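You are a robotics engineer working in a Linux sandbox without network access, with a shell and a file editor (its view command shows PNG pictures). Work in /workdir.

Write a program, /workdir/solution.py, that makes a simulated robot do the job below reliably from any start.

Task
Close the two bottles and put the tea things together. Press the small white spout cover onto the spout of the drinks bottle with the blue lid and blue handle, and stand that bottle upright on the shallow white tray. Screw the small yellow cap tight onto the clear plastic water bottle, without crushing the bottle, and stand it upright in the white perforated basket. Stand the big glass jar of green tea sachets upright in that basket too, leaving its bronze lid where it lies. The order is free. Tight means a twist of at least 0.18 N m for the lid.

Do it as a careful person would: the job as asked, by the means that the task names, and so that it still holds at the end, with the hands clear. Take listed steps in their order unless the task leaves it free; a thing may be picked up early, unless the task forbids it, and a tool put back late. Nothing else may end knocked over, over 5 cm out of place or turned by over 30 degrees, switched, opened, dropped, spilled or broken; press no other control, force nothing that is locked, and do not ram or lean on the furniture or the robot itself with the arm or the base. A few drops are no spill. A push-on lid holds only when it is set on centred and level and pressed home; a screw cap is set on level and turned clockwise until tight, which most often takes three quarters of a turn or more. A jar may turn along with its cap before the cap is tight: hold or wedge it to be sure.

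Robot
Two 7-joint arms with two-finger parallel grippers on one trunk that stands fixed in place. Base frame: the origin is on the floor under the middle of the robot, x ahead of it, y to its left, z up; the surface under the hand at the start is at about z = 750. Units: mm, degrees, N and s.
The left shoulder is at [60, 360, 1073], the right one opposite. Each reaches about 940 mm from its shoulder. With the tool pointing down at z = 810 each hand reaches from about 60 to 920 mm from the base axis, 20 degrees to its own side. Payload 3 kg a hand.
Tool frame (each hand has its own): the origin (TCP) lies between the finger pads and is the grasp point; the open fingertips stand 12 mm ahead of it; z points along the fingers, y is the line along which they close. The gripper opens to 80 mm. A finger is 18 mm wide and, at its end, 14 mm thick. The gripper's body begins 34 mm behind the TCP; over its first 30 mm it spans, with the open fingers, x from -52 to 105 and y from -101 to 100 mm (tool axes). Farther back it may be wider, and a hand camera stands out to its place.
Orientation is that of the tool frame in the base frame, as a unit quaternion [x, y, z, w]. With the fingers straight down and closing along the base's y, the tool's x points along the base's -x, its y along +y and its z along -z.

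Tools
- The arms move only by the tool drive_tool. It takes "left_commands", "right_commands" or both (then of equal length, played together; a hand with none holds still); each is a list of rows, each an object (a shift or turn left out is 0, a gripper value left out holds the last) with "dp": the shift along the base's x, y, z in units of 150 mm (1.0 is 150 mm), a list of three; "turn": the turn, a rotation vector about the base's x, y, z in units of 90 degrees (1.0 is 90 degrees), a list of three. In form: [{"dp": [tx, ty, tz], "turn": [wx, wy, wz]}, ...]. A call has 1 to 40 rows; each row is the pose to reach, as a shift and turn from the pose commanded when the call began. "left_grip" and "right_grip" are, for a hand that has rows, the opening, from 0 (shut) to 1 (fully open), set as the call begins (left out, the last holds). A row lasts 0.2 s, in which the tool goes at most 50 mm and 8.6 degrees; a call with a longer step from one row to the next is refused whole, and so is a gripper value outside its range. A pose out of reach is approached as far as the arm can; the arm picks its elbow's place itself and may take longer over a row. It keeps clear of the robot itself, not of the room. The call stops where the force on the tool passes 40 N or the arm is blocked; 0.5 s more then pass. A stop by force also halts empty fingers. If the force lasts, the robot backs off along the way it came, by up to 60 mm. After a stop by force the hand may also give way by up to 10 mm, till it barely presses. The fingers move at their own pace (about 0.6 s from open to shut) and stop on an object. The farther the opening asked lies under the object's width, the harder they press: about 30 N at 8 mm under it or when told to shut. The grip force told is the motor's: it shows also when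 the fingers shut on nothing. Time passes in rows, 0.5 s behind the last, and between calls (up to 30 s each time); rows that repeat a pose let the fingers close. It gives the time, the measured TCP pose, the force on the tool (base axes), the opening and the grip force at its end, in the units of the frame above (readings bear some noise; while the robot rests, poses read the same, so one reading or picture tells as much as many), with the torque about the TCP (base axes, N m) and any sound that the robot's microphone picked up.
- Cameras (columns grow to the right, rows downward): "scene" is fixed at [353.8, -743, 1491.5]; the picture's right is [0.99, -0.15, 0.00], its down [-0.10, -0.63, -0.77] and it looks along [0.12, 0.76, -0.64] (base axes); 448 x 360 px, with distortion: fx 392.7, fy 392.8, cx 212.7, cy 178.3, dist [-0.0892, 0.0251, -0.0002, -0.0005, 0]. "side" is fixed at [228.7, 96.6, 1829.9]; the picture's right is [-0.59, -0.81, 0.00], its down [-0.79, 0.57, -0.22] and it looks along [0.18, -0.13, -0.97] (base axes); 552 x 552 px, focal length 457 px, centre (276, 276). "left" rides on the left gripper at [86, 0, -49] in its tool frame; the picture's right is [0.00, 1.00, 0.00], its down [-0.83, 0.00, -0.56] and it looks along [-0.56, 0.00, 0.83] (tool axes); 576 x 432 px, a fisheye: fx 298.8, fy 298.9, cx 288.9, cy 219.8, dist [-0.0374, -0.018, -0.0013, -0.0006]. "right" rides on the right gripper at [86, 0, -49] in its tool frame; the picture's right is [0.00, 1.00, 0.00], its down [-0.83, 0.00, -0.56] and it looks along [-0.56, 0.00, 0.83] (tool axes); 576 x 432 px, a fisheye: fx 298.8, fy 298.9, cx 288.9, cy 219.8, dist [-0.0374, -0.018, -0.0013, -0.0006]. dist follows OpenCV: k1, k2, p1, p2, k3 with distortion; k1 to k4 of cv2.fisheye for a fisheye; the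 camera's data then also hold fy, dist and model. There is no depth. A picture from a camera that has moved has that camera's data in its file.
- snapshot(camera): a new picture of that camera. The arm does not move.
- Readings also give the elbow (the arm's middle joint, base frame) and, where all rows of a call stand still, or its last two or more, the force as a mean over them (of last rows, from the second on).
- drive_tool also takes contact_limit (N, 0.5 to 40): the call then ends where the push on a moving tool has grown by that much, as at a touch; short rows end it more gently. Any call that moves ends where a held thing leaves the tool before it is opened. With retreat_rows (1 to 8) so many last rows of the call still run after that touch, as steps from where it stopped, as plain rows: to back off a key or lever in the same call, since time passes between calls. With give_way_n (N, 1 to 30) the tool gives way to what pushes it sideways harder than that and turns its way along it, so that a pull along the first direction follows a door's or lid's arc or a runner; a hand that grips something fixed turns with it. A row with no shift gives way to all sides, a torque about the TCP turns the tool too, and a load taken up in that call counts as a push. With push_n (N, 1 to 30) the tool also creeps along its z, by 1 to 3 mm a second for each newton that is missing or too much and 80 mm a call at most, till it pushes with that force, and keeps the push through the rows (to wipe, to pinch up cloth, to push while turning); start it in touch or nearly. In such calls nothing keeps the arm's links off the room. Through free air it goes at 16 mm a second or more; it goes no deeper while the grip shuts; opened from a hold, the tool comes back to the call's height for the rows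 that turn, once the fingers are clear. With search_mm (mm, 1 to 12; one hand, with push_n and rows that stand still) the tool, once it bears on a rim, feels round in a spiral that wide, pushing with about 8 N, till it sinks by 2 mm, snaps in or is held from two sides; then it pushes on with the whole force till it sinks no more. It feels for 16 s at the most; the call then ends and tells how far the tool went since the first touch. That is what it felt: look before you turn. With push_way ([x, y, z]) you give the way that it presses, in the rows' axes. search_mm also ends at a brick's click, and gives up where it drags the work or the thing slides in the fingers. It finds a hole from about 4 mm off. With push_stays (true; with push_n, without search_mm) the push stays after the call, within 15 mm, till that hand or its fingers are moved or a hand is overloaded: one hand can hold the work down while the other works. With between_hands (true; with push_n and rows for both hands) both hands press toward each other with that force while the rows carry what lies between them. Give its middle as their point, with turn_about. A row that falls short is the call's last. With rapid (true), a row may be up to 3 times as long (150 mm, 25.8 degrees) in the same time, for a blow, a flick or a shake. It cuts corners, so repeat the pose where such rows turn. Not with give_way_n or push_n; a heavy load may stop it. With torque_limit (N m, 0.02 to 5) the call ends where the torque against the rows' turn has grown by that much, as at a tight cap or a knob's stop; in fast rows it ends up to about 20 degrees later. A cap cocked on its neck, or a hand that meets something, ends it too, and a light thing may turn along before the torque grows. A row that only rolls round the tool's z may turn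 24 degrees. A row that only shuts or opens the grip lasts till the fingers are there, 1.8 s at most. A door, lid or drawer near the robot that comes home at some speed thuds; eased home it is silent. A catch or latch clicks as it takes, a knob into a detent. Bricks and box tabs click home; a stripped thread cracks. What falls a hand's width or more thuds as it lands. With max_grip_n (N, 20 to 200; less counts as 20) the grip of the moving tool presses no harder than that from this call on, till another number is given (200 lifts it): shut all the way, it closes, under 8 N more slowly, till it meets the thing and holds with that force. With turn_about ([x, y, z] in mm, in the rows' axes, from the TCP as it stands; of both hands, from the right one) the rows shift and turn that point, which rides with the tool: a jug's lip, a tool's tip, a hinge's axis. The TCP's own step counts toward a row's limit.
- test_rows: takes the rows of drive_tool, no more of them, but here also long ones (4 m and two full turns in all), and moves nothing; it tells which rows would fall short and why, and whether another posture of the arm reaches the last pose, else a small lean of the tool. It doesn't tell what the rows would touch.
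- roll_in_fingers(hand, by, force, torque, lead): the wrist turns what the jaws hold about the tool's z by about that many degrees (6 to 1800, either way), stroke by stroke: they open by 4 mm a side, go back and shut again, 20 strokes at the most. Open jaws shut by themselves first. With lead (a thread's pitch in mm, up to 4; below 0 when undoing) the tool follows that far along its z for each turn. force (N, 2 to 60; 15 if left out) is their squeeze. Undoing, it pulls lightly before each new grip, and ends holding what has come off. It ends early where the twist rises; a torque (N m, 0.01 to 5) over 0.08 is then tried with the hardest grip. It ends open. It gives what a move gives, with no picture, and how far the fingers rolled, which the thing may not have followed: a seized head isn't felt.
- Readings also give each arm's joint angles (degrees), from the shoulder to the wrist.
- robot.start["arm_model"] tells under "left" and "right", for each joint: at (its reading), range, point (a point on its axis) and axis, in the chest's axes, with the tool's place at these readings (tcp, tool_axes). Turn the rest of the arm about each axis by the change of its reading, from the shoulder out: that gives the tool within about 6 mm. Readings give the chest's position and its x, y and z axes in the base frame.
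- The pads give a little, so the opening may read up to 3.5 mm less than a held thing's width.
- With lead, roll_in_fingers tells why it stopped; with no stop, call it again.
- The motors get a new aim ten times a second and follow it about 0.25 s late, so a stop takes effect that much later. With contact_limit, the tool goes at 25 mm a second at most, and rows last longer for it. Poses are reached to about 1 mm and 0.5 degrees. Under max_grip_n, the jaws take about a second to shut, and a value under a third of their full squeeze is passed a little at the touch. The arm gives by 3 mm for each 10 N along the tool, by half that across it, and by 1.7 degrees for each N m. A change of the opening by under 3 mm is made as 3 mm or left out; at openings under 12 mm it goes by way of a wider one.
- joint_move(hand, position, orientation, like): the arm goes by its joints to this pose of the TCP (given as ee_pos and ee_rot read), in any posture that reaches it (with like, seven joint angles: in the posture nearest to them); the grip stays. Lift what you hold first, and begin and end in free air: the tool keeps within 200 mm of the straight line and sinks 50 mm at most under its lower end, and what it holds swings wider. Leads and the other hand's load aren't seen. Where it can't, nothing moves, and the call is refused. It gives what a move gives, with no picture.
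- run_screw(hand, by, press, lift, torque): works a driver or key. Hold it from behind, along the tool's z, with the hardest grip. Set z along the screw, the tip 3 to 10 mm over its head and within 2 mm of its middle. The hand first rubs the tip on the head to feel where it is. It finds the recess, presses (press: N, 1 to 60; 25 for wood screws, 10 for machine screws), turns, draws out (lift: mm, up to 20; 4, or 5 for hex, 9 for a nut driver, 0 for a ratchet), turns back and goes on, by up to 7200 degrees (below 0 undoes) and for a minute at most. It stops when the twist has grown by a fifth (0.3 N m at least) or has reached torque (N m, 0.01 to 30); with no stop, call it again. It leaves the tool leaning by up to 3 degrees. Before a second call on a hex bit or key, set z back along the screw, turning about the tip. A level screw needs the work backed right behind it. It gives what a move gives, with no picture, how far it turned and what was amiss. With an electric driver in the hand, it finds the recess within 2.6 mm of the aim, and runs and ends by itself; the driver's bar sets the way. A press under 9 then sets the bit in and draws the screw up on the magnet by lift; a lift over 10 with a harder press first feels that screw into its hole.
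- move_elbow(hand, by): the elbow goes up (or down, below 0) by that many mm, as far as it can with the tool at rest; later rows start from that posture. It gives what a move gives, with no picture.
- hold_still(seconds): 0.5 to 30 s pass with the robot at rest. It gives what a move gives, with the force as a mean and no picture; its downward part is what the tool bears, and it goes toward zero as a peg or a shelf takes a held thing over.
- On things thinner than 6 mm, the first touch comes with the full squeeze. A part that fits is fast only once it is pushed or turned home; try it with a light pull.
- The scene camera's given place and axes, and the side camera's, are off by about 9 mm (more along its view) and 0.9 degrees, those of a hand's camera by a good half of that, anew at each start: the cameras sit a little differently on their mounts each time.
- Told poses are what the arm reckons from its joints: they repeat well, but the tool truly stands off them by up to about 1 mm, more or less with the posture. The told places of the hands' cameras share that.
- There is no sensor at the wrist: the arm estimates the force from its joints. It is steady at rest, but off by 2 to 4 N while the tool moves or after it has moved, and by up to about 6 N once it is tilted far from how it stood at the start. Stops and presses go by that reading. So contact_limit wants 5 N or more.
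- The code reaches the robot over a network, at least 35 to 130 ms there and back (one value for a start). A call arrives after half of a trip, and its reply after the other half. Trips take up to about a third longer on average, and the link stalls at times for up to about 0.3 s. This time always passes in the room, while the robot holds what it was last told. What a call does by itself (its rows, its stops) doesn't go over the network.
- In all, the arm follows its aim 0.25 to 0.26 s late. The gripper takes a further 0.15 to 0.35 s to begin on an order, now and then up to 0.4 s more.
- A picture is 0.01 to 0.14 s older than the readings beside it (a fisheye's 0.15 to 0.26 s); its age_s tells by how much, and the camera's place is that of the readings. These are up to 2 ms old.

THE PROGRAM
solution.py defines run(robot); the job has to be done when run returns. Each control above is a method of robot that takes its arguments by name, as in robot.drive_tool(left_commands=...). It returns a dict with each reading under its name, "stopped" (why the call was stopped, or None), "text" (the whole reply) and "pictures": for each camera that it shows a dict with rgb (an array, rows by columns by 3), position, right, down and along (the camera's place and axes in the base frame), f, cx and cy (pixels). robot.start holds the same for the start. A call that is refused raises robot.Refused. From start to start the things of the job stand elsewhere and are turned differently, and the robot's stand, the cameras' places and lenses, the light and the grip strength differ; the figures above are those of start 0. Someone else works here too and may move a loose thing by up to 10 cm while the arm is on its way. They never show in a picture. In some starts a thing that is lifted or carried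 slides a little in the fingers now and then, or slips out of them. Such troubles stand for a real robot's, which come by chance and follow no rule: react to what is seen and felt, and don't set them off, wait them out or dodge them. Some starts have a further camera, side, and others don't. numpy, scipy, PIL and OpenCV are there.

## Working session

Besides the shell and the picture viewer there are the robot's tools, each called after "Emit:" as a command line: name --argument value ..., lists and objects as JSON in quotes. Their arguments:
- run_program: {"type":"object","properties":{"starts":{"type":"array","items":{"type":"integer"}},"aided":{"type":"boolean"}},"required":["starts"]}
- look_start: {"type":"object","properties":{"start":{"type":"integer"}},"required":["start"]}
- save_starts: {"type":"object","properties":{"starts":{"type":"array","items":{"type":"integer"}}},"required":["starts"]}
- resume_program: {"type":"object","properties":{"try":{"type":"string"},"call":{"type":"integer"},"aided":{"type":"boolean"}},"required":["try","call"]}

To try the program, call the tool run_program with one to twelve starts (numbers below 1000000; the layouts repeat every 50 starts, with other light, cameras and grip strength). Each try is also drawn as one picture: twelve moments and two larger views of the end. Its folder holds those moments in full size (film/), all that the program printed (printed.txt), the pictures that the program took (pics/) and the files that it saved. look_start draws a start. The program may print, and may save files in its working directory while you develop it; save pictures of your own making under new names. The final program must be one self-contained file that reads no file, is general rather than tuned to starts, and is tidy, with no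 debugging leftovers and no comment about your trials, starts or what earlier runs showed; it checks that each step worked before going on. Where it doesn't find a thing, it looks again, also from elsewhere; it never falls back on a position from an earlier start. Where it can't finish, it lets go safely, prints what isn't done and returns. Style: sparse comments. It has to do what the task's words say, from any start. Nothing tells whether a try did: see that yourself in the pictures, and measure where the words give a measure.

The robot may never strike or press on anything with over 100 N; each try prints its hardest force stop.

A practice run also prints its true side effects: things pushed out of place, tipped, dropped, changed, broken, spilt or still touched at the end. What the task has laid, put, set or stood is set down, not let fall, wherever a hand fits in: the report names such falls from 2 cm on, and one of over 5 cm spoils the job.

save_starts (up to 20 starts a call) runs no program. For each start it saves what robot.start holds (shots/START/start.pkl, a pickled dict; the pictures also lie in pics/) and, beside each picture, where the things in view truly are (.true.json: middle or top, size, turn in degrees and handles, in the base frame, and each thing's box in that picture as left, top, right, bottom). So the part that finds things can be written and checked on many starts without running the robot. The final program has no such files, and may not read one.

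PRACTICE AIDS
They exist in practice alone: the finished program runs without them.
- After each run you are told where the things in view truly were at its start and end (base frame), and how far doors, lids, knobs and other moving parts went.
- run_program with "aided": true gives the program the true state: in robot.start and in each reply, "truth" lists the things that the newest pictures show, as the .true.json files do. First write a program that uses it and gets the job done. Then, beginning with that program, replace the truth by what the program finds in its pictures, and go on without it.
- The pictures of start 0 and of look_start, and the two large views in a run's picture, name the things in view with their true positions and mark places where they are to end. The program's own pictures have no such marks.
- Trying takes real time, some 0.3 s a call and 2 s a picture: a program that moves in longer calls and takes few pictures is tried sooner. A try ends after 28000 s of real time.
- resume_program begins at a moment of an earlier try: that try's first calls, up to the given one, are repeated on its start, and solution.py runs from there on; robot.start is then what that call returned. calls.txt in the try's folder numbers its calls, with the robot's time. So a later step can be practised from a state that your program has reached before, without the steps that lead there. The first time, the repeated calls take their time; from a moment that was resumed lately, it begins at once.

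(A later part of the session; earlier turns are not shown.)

```bash
cd /workdir; cat src/25_view.py src/27_outline.py src/28_calib.py
```

```text
# Colour measures on log colours taken relative to the table's wood.
LIGHT = np.float32([1, 1, 1]) / 3
COOL = np.float32([-1, 0, 1])
GREEN = np.float32([-0.5, 1, -0.5])


def ramp(value, low, high):
    return np.clip((value - low) / (high - low), 0, 1)


def picture_axes(picture):
    return Rotation.from_matrix(np.array([picture[k] for k in ("right", "down", "along")]).T).as_matrix()


class Camera:
    """What is learnt of a hand's camera: how it sits on its mount, and how it renders the wood."""

    def __init__(self, picture, tcp):
        self.offset = (np.array(picture["position"]) - tcp) @ picture_axes(picture)
        self.mount = np.zeros(6)
        self.wood = np.zeros(3, np.float32)


class View:
    """One picture of a hand's fisheye camera."""

    def __init__(self, picture, camera, pose, gap):
        self.camera, self.pose, self.gap = camera, pose, gap
        self.told_axes = picture_axes(picture)
        self.focal = np.array([picture["f"], picture.get("fy", picture["f"])])
        self.centre = np.array([picture["cx"], picture["cy"]])
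        self.bend = np.r_[picture["dist"][::-1], 1]
        self.image = np.log(cv2.GaussianBlur(np.float32(picture["rgb"]), (0, 0), 0.6) + 8)
        self.clear = cv2.circle(np.zeros(self.image.shape[:2], np.float32), self.centre.astype(int).tolist(), 284, 1, -1)
        hand = [mesh((-10, 10), s * (gap / 2 + np.array([-1, 14])), (-14, 9)) for s in (-1, 1)]
        hand += [mesh((-10, 10), s * (gap / 2 + np.array([10, 30])), (-12, -34)) for s in (-1, 1)]
        hand += [mesh((-30, 20), (y, y + 30), (-34, -45)) for y in range(-105, 100, 30)]
        self.hide(pose[:3] + part @ tool_axes(pose).T for part in hand)
        self.clear = cv2.erode(self.clear, np.ones((5, 5)), borderValue=0)

    def frame(self):
        mount = self.camera.mount
        return (self.pose[:3] + self.told_axes @ (self.camera.offset + mount[:3]),
                self.told_axes @ Rotation.from_rotvec(mount[3:], degrees=True).as_matrix())

    def rays(self, points):
        place, axes = self.frame()
        return (points - place) @ axes

    def project(self, points):
        q = self.rays(points)
        r = np.hypot(q[..., 0], q[..., 1]) + 1e-9
        angle = np.minimum(np.arctan2(r, q[..., 2]), 1.5)
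        return q[..., :2] * (angle * np.polyval(self.bend, angle ** 2) / r)[..., None] * self.focal + self.centre

    def hide(self, hulls):
        """Leave out of the picture whatever lies in front of or behind these convex bodies."""
        for hull in hulls:
            cv2.fillConvexPoly(self.clear, cv2.convexHull(np.int32(self.project(hull))), 0)

    def sample(self, pixels):
        """The colours at a table of pixels, and whether each is in sight."""
        pixels = np.float32(pixels)
        colours = cv2.remap(self.image, pixels, None, cv2.INTER_LINEAR) - self.camera.wood
        return colours, cv2.remap(self.clear, pixels, None, cv2.INTER_NEAREST)


class Chart:
    """A level grid over the work area, onto which pictures are laid."""

    def __init__(self, step):
        self.step = step
        self.xy = np.stack(np.meshgrid(np.arange(130, 1100, step), np.arange(-640, 640, step), indexing="ij"), -1)

    def lay(self, view, z):
        """The view's colours at height z, and how well it sees each cell (0 to 1)."""
        points = at_height(self.xy, z)
        colours, seen = view.sample(view.project(points))
        ray = points - view.frame()[0]
        return colours, seen * np.clip(500 * -ray[..., 2] / (ray ** 2).sum(-1), 0, 1).astype(np.float32) ** 2

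    def blend(self, views, z, measure):
        """The mean over the views of a measure of colour at height z."""
        total = weight = 0
        for view in views:
            colours, seen = self.lay(view, z)
            total, weight = total + measure(colours) * seen, weight + seen
        return total / (weight + 0.3)


# How an edge shows: (colour measure that is higher inside it, whether it may as well be lower).
YELLOWER, BLUER = (-4 * COOL, False), (4 * COOL, False)
WARMER, COOLER = (-8 * COOL, False), (8 * COOL, False)
WHITER = (6 * COOL + 4 * LIGHT, False)
DARKER, DRAWN = (-3 * LIGHT, False), (10 * LIGHT, True)


def own_axes(pose):
    """A thing's pose is given like a hand's, but its z points up."""
    return tool_axes(pose) * [-1, 1, -1]


def hoop(radius, z, angles=np.arange(0, 360, 8.0), flare=0.0):
    """Points of a level circle, the way along it and the way out of it."""
    return at_height(radius * heading(angles), z), at_height(heading(angles + 90), 0), at_height(heading(angles), flare)


def drum(eye, radius, low, high, ends=(True, True)):
    """The outline of an upright cylinder as the eye sees it."""
    toward = bearing(eye)
    half = np.degrees(np.arccos(min(1, radius / np.hypot(*eye[:2]))))
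    angles = np.arange(0, 360, 8.0)
    facing = np.abs(wrap(angles - toward)) < half
    parts = [hoop(radius, z, angles[facing != (flare * (eye[2] - z) > 0)], flare)
             for z, flare, wanted in zip((low, high), (-1, 1), ends) if wanted]
    if half > 0:
        angles, z = mesh((toward - half, toward + half), np.arange(low + 1, high, 0.14 * radius)).T
        points, _, out = hoop(radius, z, angles)
        parts.append((points, 0 * points + (0, 0, 1), out))
    return tuple(np.concatenate(column) for column in zip(*parts))


def lowered(shape, depth):
    """The same shape about a point so far up its axis."""
    shift = np.array([0, 0, depth])
    return lambda eye: [((points - shift, along, out), measure) for (points, along, out), measure in shape(eye + shift)]


def border(length, width, z, corner=25):
    """The straight sides of a level rectangle."""
    parts = []
    for angle, reach, side in zip((0, 90, 180, 270), (length, width) * 2, (width, length) * 2):
        points, along, out = hoop(reach / 2, z, np.full(int(side / 10), float(angle)))
        parts.append((points + along * np.linspace(-1, 1, len(points))[:, None] * (side / 2 - corner), along, out))
    return tuple(np.concatenate(column) for column in zip(*parts))


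def support(views, shape, poses, blur=0.0, in_hand=False):
    """How well the pictures show the shape's edges at each pose: 0 for not at all, up to 1."""
    middle = poses[len(poses) // 2]
    axes, total, count = own_axes(middle), 0, 0
    for view in views:
        eye = view.frame()[0]
        for (points, along, out), (measure, either) in shape((eye - middle[:3]) @ axes):
            here = middle[:3] + points @ axes.T
            pixels = view.project(here)
            seen = view.sample(pixels[None])[1][0] + in_hand > 0
            if not seen.any():
                continue
            along, out = (view.project(here + v @ axes.T)[seen] - pixels[seen] for v in (along, out))
            along = unit(along)
            across = turned(along, 90)
            across *= np.sign((across * out).sum(1))[:, None]
            reach = np.maximum(1.2, 0.7 * blur * view.focal[0] / np.linalg.norm(here[seen] - eye, axis=1))[:, None]
            pixels = view.project(poses[:, None, :3] + points[seen] @ own_axes(poses).transpose(0, 2, 1))
            step, stray = ((view.sample(pixels - reach * v)[0] - view.sample(pixels + reach * v)[0]) @ measure
                           for v in (across, along))
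            total = total + (((abs(step) if either else step) - abs(stray)) / (abs(step) + abs(stray) + 1)).sum(1)
            count += seen.sum()
    return total / (count + 8) + np.zeros(len(poses))


def align(views, shape, pose, span, in_hand=False):
    """The pose within the span that the pictures support best, and its support."""
    pose, span = np.array(pose, float), np.array(span, float)
    n = {0: 1, 1: 8, 2: 8, 3: 4}.get(np.count_nonzero(span), 3)
    while True:
        shifts = mesh(*(np.linspace(-s, s, 2 * n + 1) if s else (0,) for s in span))
        poses = pose + np.c_[turned(shifts[:, :2], pose[3]), shifts[:, 2:]]
        blur = span[:3].max() / n
        scores = support(views, shape, poses, blur, in_hand)
        pose = poses[scores.argmax()]
        if blur < 0.2:
            return pose, scores.max()
        span *= min(0.5, 2 / n)
        n = min(n, 4)


# The outline of an open finger's pad as its camera sees it: (out from the jaw, back from the TCP).
PAD = [(0, -8.1), (9.3, -8.1), (9.3, 6), (-0.5, 14.8), (-7, 14.8)]


def grain_matches(views, search, half=14):
    """Patches of the table top that two views share: (views, rays, weights)."""
    chart, grains, usable = Chart(1.5), [], []
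    for view in views:
        colours, seen = chart.lay(view, TABLE)
        light = colours @ LIGHT
        grains.append(np.tanh((cv2.GaussianBlur(light, (0, 0), 0.8) - cv2.GaussianBlur(light, (0, 0), 4)) / 0.03))
        usable.append(cv2.erode(seen, np.ones((2 * half + 1,) * 2)) > 0.2)
    wide, found = half + search, []
    for r, c in mesh(*(np.arange(wide, n - wide, 2 * half) for n in light.shape)).astype(int):
        for i, j in combinations([k for k, mask in enumerate(usable) if mask[r, c]], 2):
            fit = cv2.matchTemplate(grains[j][r - wide:r + wide + 1, c - wide:c + wide + 1],
                                    grains[i][r - half:r + half + 1, c - half:c + half + 1], cv2.TM_CCOEFF_NORMED)
            _, peak, _, (v, u) = cv2.minMaxLoc(fit)
            if peak < 0.7 or not (0 < u < 2 * search and 0 < v < 2 * search):
                continue
            q = fit[u - 1:u + 2, v - 1:v + 2].astype(float)
            skew = (q[0, 2] + q[2, 0] - q[0, 0] - q[2, 2]) / 4
            bend = np.array([[2 * peak - q[0, 1] - q[2, 1], skew], [skew, 2 * peak - q[1, 0] - q[1, 2]]])
            sharpness, ways = np.linalg.eigh(bend)
            if sharpness[0] > 1e-4:
                shift = np.linalg.solve(bend, [(q[2, 1] - q[0, 1]) / 2, (q[1, 2] - q[1, 0]) / 2])
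                spots = chart.xy[r, c] + [[0, 0], chart.step * (shift + (u, v) - search)]
                rays = [views[k].rays(at_height(s, TABLE)) for s, k in zip(spots, (i, j))]
                found.append(((i, j), rays, (ways * np.sqrt(sharpness / (1.02 - peak))).T))
    return [np.array(column) for column in zip(*found)]


def pad_matches(view, search):
    """For each dark finger pad: the view, where the pad is, and the ray along which it is seen."""
    for side in (-1, 1):
        corners = np.array([(-9, side * (view.gap / 2 + y), z) for y, z in PAD])
        ways = np.repeat(np.diff(corners, axis=0), 8, 0)
        points = np.repeat(corners[:-1], 8, 0) + ways * np.tile(np.linspace(0.15, 0.85, 8), len(PAD) - 1)[:, None]
        middle = corners.mean(0)
        edges = [((points - middle, unit(ways), unit(points - middle)), DARKER)]
        pose = view.pose + np.r_[own_axes(view.pose) @ middle, 0, 0]
        seen, score = align([view], lambda eye: edges, pose, (0, search, search, 0, 0), True)
        if score > 0.3:
            yield view, pose[:3], unit(view.rays(seen[:3]))


def calibrate(views):
    """Set the cameras' mounts so that the views agree on the table's grain and on where the fingers are."""
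    cameras = list(dict.fromkeys(view.camera for view in views))
    doubt = np.tile([4, 4, 4, 0.4, 0.4, 0.4], len(cameras))

    def misfit(x, scale):
        for camera, mount in zip(cameras, (x * doubt).reshape(-1, 6)):
            camera.mount = mount
        place, axes = (np.array(c)[pairs] for c in zip(*(view.frame() for view in views)))
        way = (axes @ rays[..., None])[..., 0]
        spots = place[..., :2] + way[..., :2] * (TABLE - place[..., 2:]) / way[..., 2:]
        error = (weights @ (spots[:, 0] - spots[:, 1])[..., None]).ravel() / scale
        askew = np.ravel([np.cross(unit(view.rays(point)), ray) for view, point, ray in pads]) * 1000 / scale
        return np.r_[np.sign(error) * np.sqrt(np.log1p(error ** 2)), askew, x]

    x = np.concatenate([camera.mount for camera in cameras]) / doubt
    for search, scales in ((14, (6, 3, 1.5)), (4, (1, 0.6))):
        pairs, rays, weights = grain_matches(views, search)
        pads = [match for camera in cameras
                for match in pad_matches(next(view for view in views if view.camera is camera), search)]
        for scale in scales:
            x = least_squares(misfit, x, args=(scale,), ftol=1e-5).x
        misfit(x, 1)
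```

```bash
cd /workdir; cat src/30_eyes.py
```

```text
def near_arc(eye, half):
    return bearing(eye) + np.arange(-half, half + 1, 8.0)


# The edges that each thing shows to an eye, in its own frame.
SHAPES = {
    "water": lambda eye: [(hoop(16.2, 199.3, near_arc(eye, 100), -1), YELLOWER),
                          (hoop(14.4, 201.8, near_arc(eye, 80)), BLUER), (hoop(12.2, 213.9), DRAWN)],
    "capped": lambda eye: [(drum(eye, 15.1, 198.3, 216.3), YELLOWER)],
    "jar": lambda eye: [(hoop(41.5, 177), DRAWN), (hoop(41, 201), DRAWN),
                        (drum(eye, 61.8, 10, 154, (False, True)), DRAWN)],
    "blue": lambda eye: [(drum(eye, 43.5, 132, 165.7), COOLER)],
    "spout": lambda eye: [(drum(eye, 5.9, 170, 192.3), WARMER), (hoop(3.2, 193.8), DARKER)],
    "covered": lambda eye: [(drum(eye, 11.6, LID_Z, LID_Z + 31), WARMER)],
    "cap": lambda eye: [(drum(eye, 15.2, 0.5, 12.8), YELLOWER)],
    "cover": lambda eye: [(drum(eye, 11.6, 0.7, 31.4), COOLER)],
    "basket": lambda eye: [(border(287, 199, 80), WHITER)],
    "tray": lambda eye: [(border(170, 110, 21), WHITER)],
}
# The least support by which a shape counts as seen: (in one near view, in several far ones).
LEAST = {"water": (0.18, 0.09), "capped": (0.25, 0.18), "jar": (0.15, 0.11), "blue": (0.18, 0.22),
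         "spout": (0.18, 1), "covered": (0.13, 1), "cap": (0.25, 0.25), "cover": (0.17, 0.19),
         "basket": (0.2, 0.3), "tray": (0.2, 0.22)}
SURE = 1.6
# Things on their sides: (their edges, the least support, where along the axis their colour shows).
LYING = {
    "water": (lambda eye: SHAPES["capped"](eye) + [(drum(eye, 31, 20, 140, (False, False)), DRAWN)], 0.22, 210),
    "blue": (lambda eye: SHAPES["blue"](eye) + [(drum(eye, 41, 10, 130, (False, False)), DRAWN)], 0.2, 150),
    "cap": (SHAPES["cap"], 0.25, 6.5),
    "cover": (SHAPES["cover"], 0.19, 15.5),
}
# The hollow that a cap or cover shows when it is upside down.
HOLLOW = {"cap": lambda eye: [(hoop(13.3, 13), DARKER)], "cover": lambda eye: [(hoop(7.2, 31), DARKER)]}
# The edges of a cap or cover that show between the fingers.
IN_HAND = {
    "cap": lambda eye: [(hoop(15.3, 1, near_arc(eye, 72), -1), YELLOWER),
                        (hoop(15, 13.4, near_arc(-eye, 56), 1), YELLOWER)],
    "cover": lambda eye: [(hoop(11.6, 1, near_arc(eye, 72), -1), DRAWN), (hoop(11.6, 31.7, near_arc(-eye, 56), 1), DRAWN),
                          (drum(eye, 11.6, 0, 12, (False, False)), DRAWN)],
}


def yellow(colours):
    return ramp(-colours @ COOL, 0.3, 0.6)


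def yellow_line(colours):
    cool = colours @ COOL
    return np.clip((cv2.GaussianBlur(cool, (0, 0), 2.5) - cool) / 0.2, -0.6, 0.6)


def grey(colours):
    return ramp(colours @ COOL, 0.05, 0.25)


def white(colours):
    return ramp(colours @ COOL, 0.1, 0.22) * ramp(colours @ LIGHT, -0.3, 0.1)


def blue(colours):
    return ramp(colours @ COOL, 0.33, 0.55)


def green(colours):
    return ramp(colours[..., 1] - np.maximum(colours[..., 0], colours[..., 2]), 0.05, 0.15)


def wooden(colours):
    cool, light, greenish = (colours @ measure for measure in (COOL, LIGHT, GREEN))
    return ramp(cool, 0.22, 0.14) * ramp(cool, -0.36, -0.26) * ramp(light, -0.9, -0.6) * ramp(greenish, -0.08, -0.05)


# Patches of colour that give a thing away: (height, colour, length, width, rounding, width of the surround).
PATCHES = {
    "basket": [(80, grey, 287, 199, 25, 20)],
    "tray": [(21, white, 170, 110, 15, 15)],
    "jar": [(80, green, 100, 100, 50, 50)],
    "blue": [(160, blue, 84, 84, 42, 25)],
    "water": [(200, yellow_line, 34, 34, 17, 5), (130, grey, 62, 62, 31, 20)],
    "cap": [(8, yellow, 30, 30, 15, 15)],
    "cover": [(22, grey, 22, 22, 11, 15)],
}
LYING_PATCHES = {
    "water": [(35, yellow, 26, 26, 13, 15)],
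    "blue": [(55, blue, 64, 64, 32, 32)],
    "cap": [(15, yellow, 24, 24, 12, 15)],
    "cover": [(14, grey, 26, 26, 13, 15)],
}


def candidates(chart, views, patches, allowed):
    """The places and headings where the patches of colour stand out, the best first."""
    yaws = np.arange(0, 180, 6) if patches[0][2] != patches[0][3] else np.zeros(1)
    scores = np.zeros((len(yaws), *allowed.shape), np.float32)
    for z, colour, length, width, rounding, surround in patches:
        picture = chart.blend(views, TABLE + z, colour)
        reach = int((np.hypot(length, width) / 2 + surround) / chart.step)
        cells = mesh(*[np.arange(-reach, reach + 1) * chart.step] * 2).reshape(2 * reach + 1, -1, 2)
        for score, yaw in zip(scores, yaws):
            out = Solids([0, 0, yaw, length / 2 - rounding, width / 2 - rounding, rounding, 0, 0]).plan_distance(cells)
            inner, outer = (out < 0) & (out > -surround), (out > 0) & (out < surround)
            score += cv2.filter2D(picture, -1, (inner / inner.sum() - outer / outer.sum())[..., 0])
    best = np.where(allowed, scores.max(0), -1)
    while True:
        cell = np.unravel_index(best.argmax(), best.shape)
        yield make_pose(chart.xy[cell], TABLE, yaws[scores[:, cell[0], cell[1]].argmax()])
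        best[np.linalg.norm(chart.xy - chart.xy[cell], axis=-1) < 30] = -1


def rising_edge(profile, places, reach=12):
    return places[reach:][np.convolve(profile, np.repeat([1, -1], reach), "valid").argmax()]


def handle_heading(views, pose):
    angles = np.arange(0, 360, 3.0)
    points = at_height(pose[:2] + np.array([52, 60, 68])[:, None, None] * heading(angles), pose[2] + 145)
    blues = sum(blue(colours) * seen for colours, seen in (view.sample(view.project(points)) for view in views))
    apart = np.abs(wrap(angles - angles[:, None]))
    return angles[((13 * (apart < 7) - 5 * (apart < 20)) @ blues.sum(0)).argmax()]


# Where the left hand looks from, in rounds: (x from the table's near edge, y, z, heading, lean).
TOURS = [
    [(320, 180, 1130, 0, 0), (380, 160, 1100, -60, 0), (320, 120, 1100, -150, -10)],
    [(320, 40, 1100, 50, 0), (190, 200, 1080, -90, 0)],
    [(200, 60, 1050, 0, -15), (450, 60, 1050, 0, 10), (300, 60, 1050, -120, 0), (200, 260, 1050, -30, -15)],
]


class Eyes:
    """Finds the table and the things on it with the hands' cameras."""

    def __init__(self, rig):
        self.rig, self.world, self.things = rig, rig.world, rig.world.things
        self.cameras = {h: Camera(rig.robot.start["pictures"][h], rig.pose(h)[:3]) for h in HANDS}
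        self.chart = Chart(2.5)
        self.table = self.view = None
        self.mapped = False

    def snap(self, hand):
        picture = self.rig.robot.snapshot(camera=hand)["pictures"][hand]
        return View(picture, self.cameras[hand], self.rig.pose(hand), self.rig.gap(hand))

    def tour(self, stops):
        rig, views = self.rig, []
        for hand in HANDS:
            for x, y, z, az, lean in stops:
                with suppress(Setback):
                    xy = (65 + x + 0.7 * self.world.corner[0], y * SIDE[hand])
                    rig.travel(hand, make_pose(xy, z, az * SIDE[hand], lean), 80)
                    Rec.tag = 'survey'  #D
                    views.append(self.snap(hand))
            rig.park(hand)
        return views

    def find_table(self, views):
        """Learn the wood's colour and where the table's near left corner is."""
        x, y = np.moveaxis(self.chart.xy, -1, 0)
        near, left = (340, 445) if self.world.corner is None else self.world.corner
        region = (np.abs(x - near - 310) < 250) & (np.abs(y - left + 445) < 300)
        for camera in self.cameras.values():
            laid = [self.chart.lay(view, TABLE) for view in views if view.camera is camera]
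            camera.wood = camera.wood + np.median(np.concatenate([c[region & (seen > 0)] for c, seen in laid]), 0)
        wood = self.chart.blend(views, TABLE, wooden)
        near = rising_edge(wood[:160, np.abs(y[0]) < 350].mean(1), x[:, 0])
        left = rising_edge(wood[np.abs(x[:, 0] - near - 130) < 110].mean(0)[:-150:-1], y[0, ::-1])
        self.world.corner = np.array([near, left])
        clutter = Solids([row for row in self.world.clutter() if row[6] <= TABLE])
        self.table = (x > near + 8) & (y < left - 8) & (clutter.plan_distance(self.chart.xy).min(-1) > -10)
        self.table &= x < near + 780

    def fit(self, views, name, pose, span):
        """The thing as the views show it near the pose, and its support as a multiple of the least."""
        near = len(views) == 1

        def best(shape, around, reach):
            found, score = align(views, SHAPES[shape], around, (reach, reach, 0, 5 * (name in BOXES), 0))
            return found, score / LEAST[shape][0 if near else 1]

        pose = make_pose(pose[:2], TABLE if name in BOXES else self.world.floor(pose[:2]), pose[3])
        found, score = best(name, pose, span * {"jar": 2, "blue": 1.2}.get(name, 1))
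        known, grip = self.things.get(name), np.zeros(2)
        stayed = known and known.tilt != 90 and np.linalg.norm(found[:2] - known.xy) < 10
        closed, tilt = known and known.closed, known.tilt if stayed else 0
        if name == "water":
            capped, sure = best("capped", pose, span)
            note('   water/capped', score, sure)  #D
            closed = sure > score if near else closed
            if closed:
                found, score = capped, sure
        elif name == "blue" and near:
            (bare, sure), (covered, surer) = (best(shape, found, 11) for shape in ("spout", "covered"))
            note('   blue/spout/covered', score, sure, surer)  #D
            closed = surer > sure
            grip, score = (covered if closed else bare)[:2] - found[:2], min(score, max(sure, surer))
            askew = wrap(bearing(grip) - bearing(SPOUT) - found[3])
            found[3] += askew * (abs(askew) > 35)
        elif name == "blue" and stayed and known.grip.any():
            found[3], grip = known.yaw, known.grip
        elif name == "blue":
            found[3] = handle_heading(views, found)
            grip = turned(SPOUT, found[3])
        elif name in HOLLOW and near:
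            hollow = align(views, HOLLOW[name], found, (1.5, 1.5, 0, 0, 0))[1]
            note('   hollow', float(hollow))  #D
            tilt = 180 * (hollow > 0.25)
        return Thing(name, found[:2], found[3], found[2], grip, closed, tilt), score

    def fit_lying(self, views, name, xy, span):
        """The same for a thing on its side whose colour shows near xy."""
        edges, least, patch = LYING[name]
        shape, known = lowered(edges, WAIST[name]), self.things.get(name)
        foot, shifts = self.world.floor(xy), mesh(*[np.linspace(-span, span, 7)] * 2)
        guesses = []
        for yaw in np.arange(0, 360, 10):
            poses = Thing(name, xy + shifts + (WAIST[name] - patch) * heading(yaw), yaw, foot, tilt=90).pose()
            scores = support(views, shape, poses, span / 3)
            guesses.append((scores.max(), poses[scores.argmax()]))
        guesses.sort(key=lambda guess: -guess[0])
        found, score = max((align(views, shape, pose, (5, 5, 0, 10, 0)) for _, pose in guesses[:3]), key=lambda f: f[1])
        if known and name in HOLLOW:
            found[3] = known.yaw + wrap(found[3] - known.yaw, 180)
        return Thing(name, found[:2], found[3], foot, closed=known and known.closed, tilt=90), score / least

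    def refit(self, views, name, span):
        """The thing near where it was last seen; a cap or cover may have rolled over."""
        known = self.things[name]
        options = [] if known.tilt == 90 and name in PARTS else [self.fit(views, name, known.pose(), span)]
        if known.tilt == 90 or (name in HOLLOW and options[0][1] < SURE):
            xy = known.xy + (LYING[name][2] - WAIST[name]) * heading(known.yaw)
            options.append(self.fit_lying(views, name, xy, span))
        return max(options, key=lambda option: option[1])

    def find(self, views, name):
        """Update the thing from where it was last seen or from anywhere on the table; False if it isn't seen."""
        options = []
        if name in self.things:
            thing, score = self.refit(views, name, 8)
            options.append((thing, 1.2 * score))
        for pose in islice(candidates(self.chart, views, PATCHES[name], self.table), 6):
            if all(score < SURE for _, score in options):
                options.append(self.fit(views, name, pose, 10))
        if name in LYING and all(score < SURE for _, score in options):
            options += [self.fit_lying(views, name, pose[:2], 15)
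                        for pose in islice(candidates(self.chart, views, LYING_PATCHES[name], self.table), 3)]
        thing, score = max(options, key=lambda option: option[1])
        chk(thing, score, np.array([o[1] for o in options]))  #D
        if score > 1:
            self.things[name] = thing
        return score > 1

    def find_litter(self, views):
        """Whatever else covers the wood is kept clear of as a low box; returns the cells that it covers."""
        for view in views:
            for thing in self.things.values():
                view.hide(thing.hulls())
        covered = self.chart.blend(views, TABLE + 10, lambda colours: 1 - wooden(colours)) > 0.5
        covered = cv2.morphologyEx(np.uint8(covered & self.table), cv2.MORPH_OPEN, np.ones((9, 9)))
        count, labels = cv2.connectedComponents(covered)
        boxes = (cv2.minAreaRect(np.float32(self.chart.xy[labels == k])) for k in range(1, count))
        self.world.litter = [(*middle, yaw, max(length / 2 - 15, 0), max(width / 2 - 15, 0), 17, 0, TABLE + 55)
                             for middle, (length, width), yaw in boxes]
        note('litter', np.array(self.world.litter).reshape(-1, 8)[:, :5].round().astype(int).tolist())  #D
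        return cv2.dilate(covered, np.ones((5, 5))) > 0

    def learn_room(self):
        """Find the table and set up the cameras; returns the views taken for it."""
        views = []
        for hand in HANDS:
            drawn_back = np.r_[440, self.rig.pose(hand)[1:]]
            self.rig.move(hand, [drawn_back, make_pose((400, 230 * SIDE[hand]), 1150, 0, -20)], 80)
            Rec.tag = 'first'  #D
            views.append(self.snap(hand))
        self.find_table(views)
        for hand in HANDS:
            self.rig.park(hand)
        views += self.tour(TOURS[0] + TOURS[1])
        calibrate(views)
        self.find_table(views)
        note('corner', self.world.corner, [c.mount for c in self.cameras.values()])  #D
        return views

    def survey(self, names):
        """Look the table over, from more and more places until all is found; returns what wasn't."""
        views, missing = [], list(names)
        for stops in TOURS[1:] if self.table is None else TOURS:
            views += self.learn_room() if self.table is None else self.tour(stops)
            missing = [name for name in missing if not self.find(views, name)]
            if not missing:
                break
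        if not self.mapped:
            covered = self.find_litter(views)
            if not missing:
                self.mapped, self.table = True, self.table & ~covered
        return missing

    def look(self, hand, name):
        """Measure the thing from where the hand stands."""
        Rec.tag = 'look_' + name  #D
        self.view = self.snap(hand)
        thing, score = self.refit([self.view], name, 12)
        chk(thing, score)  #D
        if score < 1:
            raise Setback(f"the {name} isn't where it was")
        self.things[name] = thing
        return thing

    def confirm(self, hand, box):
        """Make sure, looking past what stands on or hangs over it, that the box is still in its place."""
        Rec.tag = 'over_' + box  #D
        view, shape = self.snap(hand), SHAPES[box]
        view.hide(hull for name, thing in self.things.items() if name not in BOXES for hull in thing.hulls())
        pose, score = align([view], shape, self.things[box].pose(), (5, 5, 0, 2, 0))
        lines = (pose[:2] + np.arange(-110, 111, 2)[:, None] * heading(pose[3] + a) for a in (0, 90))
        elsewhere = max(support([view], shape, make_pose(line, *pose[2:])).max() for line in lines)
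        rim = pose[:3] + shape(None)[0][0][0] @ own_axes(pose).T
        seen = view.sample(view.project(rim)[None])[1].sum()
        note('  confirm', box, float(score), float(elsewhere), seen, pose - self.things[box].pose())  #D
        if score < 0.33 * (seen - 6) / (seen + 8) or elsewhere > max(1.1 * score, 0.25):
            raise Setback(f"the {box} isn't where it was")

    def slide(self, name, depth):
        """How far the held cap or cover has slid from its place in the fingers, by the last look."""
        pose = self.view.pose
        usual = pose + np.r_[1.4 * heading(pose[3]), -depth - 0.8, 0, 0]
        found, score = align([self.view], IN_HAND[name], usual, (8, 0, 8, 0, 0), True)
        shift = (found - usual)[:3]
        note('  slide', name, shift, float(score), 'true', true_thing(name) and np.r_[true_thing(name).xy, true_thing(name).foot + depth] - pose[:3], Rec.truth.get(NAMES[name], {}).get('tilt'))  #D
        return shift * (score > 0.17 and np.linalg.norm(shift) > 2.0)
```

```bash
cd /workdir; sed -n 1,290p src/40_job.py
```

```text
# How things are taken: (height of the TCP, opening beforehand, width held, greatest lean).
GRIPS = {
    "water": (207, 58, 28, 70),
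    "capped": (213, 60, 31, 40),
    "jar": (187, 30, 4.6, 30),
    "blue": (186, 40, 11, 30),
    "covered": (196, 46, 23, 20),
    "cap": (14, 54, 31, 40),
    "cover": (25, 46, 23, 40),
}
CLOSED = {"water": "capped", "blue": "covered"}
HEADINGS = np.arange(-210, 91, 15)
HOLD_Z, HOLD_LEAN, HOLD_WIDTH = TABLE + 132, 80.0, 61.0
CAP_SEAT, COVER_TOP, WATCH_Z = 206.5, LID_Z + 31, TABLE + 330
TIGHT = 0.3
# The change of lean that topples a cap or cover on, by its tilt; the first and last lean to raise a bottle.
SWINGS = {"cap": {90: 45, 180: 76}, "cover": {90: 76, 180: 60}}
LOW_LEANS = (-46, -30, -15, 0, 15, 30)
RAISING = [(-60, 30), (-45, 45), (-30, 60), (40, -50), (30, -60)]


def spread(spots, apart, most):
    """The first few spots that lie apart from one another."""
    kept = []
    for spot in spots:
        if all(np.linalg.norm(spot - other) > apart for other in kept):
            kept.append(spot)
            if len(kept) == most:
                break
    return kept


def look_height(pose):
    """How far over a grasp the hand stops to look; leaning forward lowers its camera."""
    return HOVER + np.clip(pose[..., 4], 0, 30)


class Job:
    def __init__(self, robot):
        self.world = World()
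        self.things = self.world.things
        self.rig = Rig(robot, self.world)
        self.eyes = Eyes(self.rig)
        self.done, self.missing = set(), []
        self.load = {}
        Rec.job = self  #D

    def grip_of(self, name):
        return GRIPS[CLOSED[name] if name in CLOSED and self.things[name].closed else name]

    def ways(self, hand, name):
        """Ways to take a thing: (heading, lean, side of the jar's rim)."""
        lean = self.grip_of(name)[3]
        leans = LOW_LEANS if self.things[name].tilt else np.arange(-lean, lean + 1, 10)
        return mesh(HEADINGS * SIDE[hand], leans, (-1, 1) if name == "jar" else (0,))

    def grasp_pose(self, thing, way):
        az, lean, side = np.moveaxis(way, -1, 0)
        xy = thing.xy + thing.grip + JAR_RIM * side[..., None] * heading(az + 90)
        height, tips = self.grip_of(thing.name)[0], heading(np.abs(lean)) @ (12, 9)
        if thing.tilt == 90:
            height, az = ROUND[thing.name][0][0], az - wrap(az - thing.yaw, 180)
        elif thing.tilt:
            height = WAIST[thing.name]
        return make_pose(xy, thing.foot + np.maximum(height, tips + 2), az, lean)

    def rate_ways(self, hand, thing, ways, **context):
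        poses = self.grasp_pose(thing, ways)
        cost = self.rig.rate(hand, poses, self.grip_of(thing.name)[1], look_height(poses), **context)
        cost[np.abs(poses[:, 3] - ways[:, 0]) > 8] = np.inf
        return cost + np.abs(ways[:, 1]) / 25 + np.abs(ways[:, 0] + 30 * SIDE[hand]) / 200

    def straight_way(self, hand, thing, **context):
        """The least cost of taking a thing straight from above, and the way."""
        ways = mesh(HEADINGS * SIDE[hand], [0], [0])
        cost = self.rate_ways(hand, thing, ways, target=thing.name, **context)
        return cost.min(), ways[cost.argmin()]

    def landing(self, name, goal, turn):
        thing = self.things[name]
        return Thing(name, goal.xy, thing.yaw + turn, goal.foot, turned(thing.grip, turn), thing.closed, thing.tilt)

    def pairings(self, thing, ways, over):
        """Which way of taking goes with which way of setting down, to keep the thing as it is or turn it over."""
        turn, swing, side = np.moveaxis(ways - ways[:, None], -1, 0)
        if not over:
            return (swing == 0) & (side == 0) & (np.abs(turn) < 140)
        upward = swing * np.sign(heading(ways[:, :1] - thing.yaw)[..., 0]) if thing.tilt == 90 else np.abs(swing)
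        return upward >= SWINGS[thing.name][thing.tilt]

    def plan_transfer(self, name, goals, over=False):
        """The best hand, way to take, way to set down and goal; None if there is none."""
        rig, thing, solids = self.rig, self.things[name], self.world.solids([name])
        best = (np.inf, None)
        for hand in HANDS:
            ways = self.ways(hand, name)
            pick = self.rate_ways(hand, thing, ways, target=name)
            if not np.isfinite(pick).any():
                continue
            turn, paired = ways[:, 0] - ways[:, :1], self.pairings(thing, ways, over)
            for goal in goals:
                place = self.rate_ways(hand, goal, ways, solids=solids)
                pairs = np.where(paired, pick[:, None] + place + np.abs(turn) / 150, np.inf)
                for _ in range(5):
                    i, j = np.unravel_index(pairs.argmin(), pairs.shape)
                    if pairs[i, j] >= best[0]:
                        break
                    start = self.grasp_pose(thing, ways[i])
                    end = self.grasp_pose(self.landing(name, goal, turn[i, j]), ways[j])
                    effort = rig.carry_route(hand, name, start, end, rig.postures(hand, start[None])[0][0], 0.95)[1]
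                    if pairs[i, j] + effort / 300 < best[0]:
                        best = (pairs[i, j] + effort / 300, (hand, ways[i], ways[j], goal))
                    if np.isfinite(effort):
                        break
                    near = [(np.abs(ways - ways[k]) <= (30, 10, 0)).all(1) for k in (i, j)]
                    pairs[np.ix_(*near)] = np.inf
        return best[1]

    def holds(self, hand, name):
        return abs(self.rig.gap(hand) - self.grip_of(name)[2]) < 3.6

    def let_go(self, hand, name):
        self.rig.grip(hand, self.grip_of(name)[1])
        self.load.pop(hand, None)
        self.rig.move(hand, self.rig.pose(hand) + UP * HOVER)

    def take(self, hand, name, way):
        rig, known = self.rig, self.things[name]
        grasp = self.grasp_pose(known, way)
        rig.tried.append((hand, grasp))
        rig.travel(hand, grasp + UP * look_height(grasp), self.grip_of(name)[1], onward=[grasp], target=name)
        for _ in range(2 if name in PARTS.values() and way[1] <= 10 else 1):
            thing = self.eyes.look(hand, name)
            if np.linalg.norm(thing.xy - known.xy) > 20 or thing.tilt != known.tilt:
                raise Setback(f"the {name} has moved or turned over")
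            grasp = self.grasp_pose(thing, way)
            if np.linalg.norm((rig.pose(hand) - grasp - UP * 34)[:3]) > 1.0:
                rig.move(hand, grasp + UP * 34, self.grip_of(name)[1], within=1.0)
        if not rig.feel(hand, grasp):
            rig.grip(hand, 0, max_grip_n=200)
            if self.holds(hand, name):
                self.load[hand] = name
                return grasp
        self.let_go(hand, name)
        raise Setback(f"the {name} wasn't gripped")

    def set_down(self, hand, name, end, slack=np.inf):
        """Lower the thing by feel and let go, unless it meets something higher up than the slack allows."""
        rig = self.rig
        if rig.pose(hand)[2] > end[2] + 26:
            rig.glide(hand, [end + UP * 22], 12)
        for limit in (5, 9):
            touched = rig.feel(hand, end - UP * 6, limit, 3)
            note('set down', name, touched, rig.pose(hand) - end, rig.gap(hand))  #D
            if rig.pose(hand)[2] < end[2] + 6:
                break
        held = self.holds(hand, name)
        if held and rig.pose(hand)[2] > end[2] + slack:
            raise Setback(f"something is in the way under the {name}")
        self.things[name].foot = self.world.floor(self.things[name].xy)
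        self.let_go(hand, name)
        if not held:
            raise Setback(f"the {name} slipped out of the fingers")

    def carry(self, hand, name, route):
        """Carry the held thing along the route, keeping track of where it is."""
        rig, thing, start = self.rig, self.things[name], self.rig.pose(hand)
        stopped = rig.glide(hand, route)
        now = rig.pose(hand)
        turn = now[3] - start[3]
        there = Thing(name, now[:2] + turned(thing.xy - start[:2], turn), foot=thing.foot + now[2] - start[2])
        self.things[name] = self.landing(name, there, turn)
        if stopped or not self.holds(hand, name):
            st(rig, hand, 'LOST'); Rec.tag = 'lost'; rig.robot.snapshot(camera=hand); tr(name)  #D
            raise Setback(f"the {name} didn't arrive: {stopped}")

    def transfer(self, name, plan, box=None):
        """Carry out the plan; if that fails, the thing goes back to where it was."""
        rig, (hand, way, last, goal) = self.rig, plan
        note('transfer', name, hand, way, last, self.things[name].xy, goal.xy)  #D
        grasp = self.take(hand, name, way)
        end = self.grasp_pose(self.landing(name, goal, last[0] - way[0]), last)
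        route = rig.carry_route(hand, name, grasp, end)[0]
        if route is None:
            self.let_go(hand, name)
            raise Setback(f"there is no way to carry the {name}")
        self.done.discard(name)
        try:
            self.carry(hand, name, route)
            if box:
                self.eyes.confirm(hand, box)
            self.set_down(hand, name, end, 13)
        except Setback:
            if self.holds(hand, name):
                back = route[np.linalg.norm(route - rig.pose(hand), axis=1).argmin()::-1]
                with suppress(Setback):
                    self.carry(hand, name, back + UP * np.maximum(rig.pose(hand)[2] - back[:, 2:3], 0))
                self.set_down(hand, name, np.r_[rig.pose(hand)[:2], grasp[2], rig.pose(hand)[3:]])
            elif hand in self.load:
                self.let_go(hand, name)
            raise
        if last[1] != way[1]:
            self.things[name] = Thing(name, goal.xy, end[3] + 180 * (last[1] < way[1]), tilt=self.things[name].tilt - 90)
        rig.park(hand)

    def plan_relay(self, name, goals, over):
        """A transfer to a spot from which one of the goals can be reached."""
        thing = self.things[name]
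        spots, spare = self.world.free_spots(ROUND[name][0][0] + 10, [name], 30)
        detour = np.linalg.norm(spots - thing.xy, axis=1) + np.linalg.norm(spots - goals[0].xy, axis=1)
        cost = np.linalg.norm(spots - (560, 0), axis=1) + detour - 2 * np.minimum(spare, 60)
        for spot in spread(spots[np.argsort(cost)], 60, 10):
            plan = self.plan_transfer(name, [Thing(name, spot)])
            if plan:
                self.things[name] = self.landing(name, plan[3], plan[2][0] - plan[1][0])
                onward = self.plan_transfer(name, goals, over)
                self.things[name] = thing
                if onward:
                    return plan
        return None

    def move_thing(self, name, goals, box=None, over=False):
        """Carry it to one of the goals, by way of a spot in between where no hand reaches both."""
        for _ in range(2 if goals else 0):
            plan = self.plan_transfer(name, goals, over)
            if plan:
                return self.transfer(name, plan, box)
            plan = self.plan_relay(name, goals, over)
            if plan is None:
                break
            self.transfer(name, plan)
        raise Setback(f"the {name} can't be carried there now")

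    def inside(self, name, box):
        return (name in self.things and box in self.things
                and self.things[box].contains(self.things[name].xy, ROUND[name][0][0]))

    def slots(self, name, box):
        holder = self.things[box]
        foot = TABLE + BOXES[box][3]
        if box == "tray":
            return [Thing(name, holder.xy, foot=foot)]
        mate, offset = {"jar": ("water", 45), "water": ("jar", 69)}[name]
        sides = [-np.sign(holder.local(self.things[mate].xy)[0])] if self.inside(mate, box) else (-1, 1)
        return [Thing(name, holder.xy + s * offset * heading(holder.yaw), foot=foot) for s in sides]

    def put_in(self, name, box):
        self.move_thing(name, self.slots(name, box), box)
        self.done.add(name)

    def hold_pose(self, xy, az, back=0.0, rise=0.0):
        return make_pose(xy - (3 + back) * heading(az), HOLD_Z + rise, az, HOLD_LEAN)

    def stations(self, spots, bias):
        """Ways to work on the water bottle at these spots, best first: (spot, holder, its heading, the other's)."""
        rig, solids, cap = self.rig, self.world.solids(["water"]), self.things.get("cap")
        options = []
        if cap:
            bias = bias + 4 * np.clip(1 - (np.linalg.norm(spots - cap.xy, axis=1) - 140) / 50, 0, 2)

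        def fetching(hand, *extra):
            return self.straight_way(hand, cap, solids=self.world.solids(["cap", "water"], extra))[0] if cap else 0

        unhindered = {hand: fetching(hand) for hand in HANDS}
        for holder in HANDS:
            if unhindered[OTHER[holder]] < np.inf:
                grid = mesh(np.arange(len(spots)), -SIDE[holder] * np.arange(20, 121, 20))
                k, az = grid[:, 0].astype(int), grid[:, 1]
                cost = sum(rig.rate(holder, self.hold_pose(spots[k], az, back, rise), 80, 20, solids=solids)
                           for back, rise in ((0, 0), (20, 0), (65, 65))) * 0.7
                cost += bias[k] + np.abs(np.abs(az) - 85) / 60 + unhindered[OTHER[holder]] / 2
                options += [(c, i, holder, a) for c, i, a in zip(cost, k, az) if np.isfinite(c)]
        for _, i, holder, az in sorted(options)[:120]:
            hand = OTHER[holder]
            posture = rig.postures(holder, self.hold_pose(spots[i], az)[None])[0][0]
            turns = np.arange(-180, 61, 30) * SIDE[hand]
            cost = rig.rate(hand, make_pose(spots[i], TABLE + 218, turns), 50, 80, solids=solids, other=posture)
            sweep = np.convolve(cost, np.ones(5), "valid") + np.abs(turns[2:-2] + 60 * SIDE[hand]) / 100
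            sweep += rig.rate(hand, make_pose(spots[i], WATCH_Z, turns[2:-2] - 45), 50, 5, solids=solids, other=posture)
            allowed = np.inf if len(spots) == 1 else max(2.5, unhindered[hand] + 0.5)
            if sweep.min() < np.inf and fetching(hand, Thing("water", spots[i])) < allowed:
                yield spots[i], holder, az, turns[2:-2][sweep.argmin()] - 45

    def station(self):
        """Bring the water bottle to where one hand can hold it while the other screws."""
        for _ in range(3):
            here = self.things["water"].xy
            for station in self.stations(here[None], np.zeros(1)):
```

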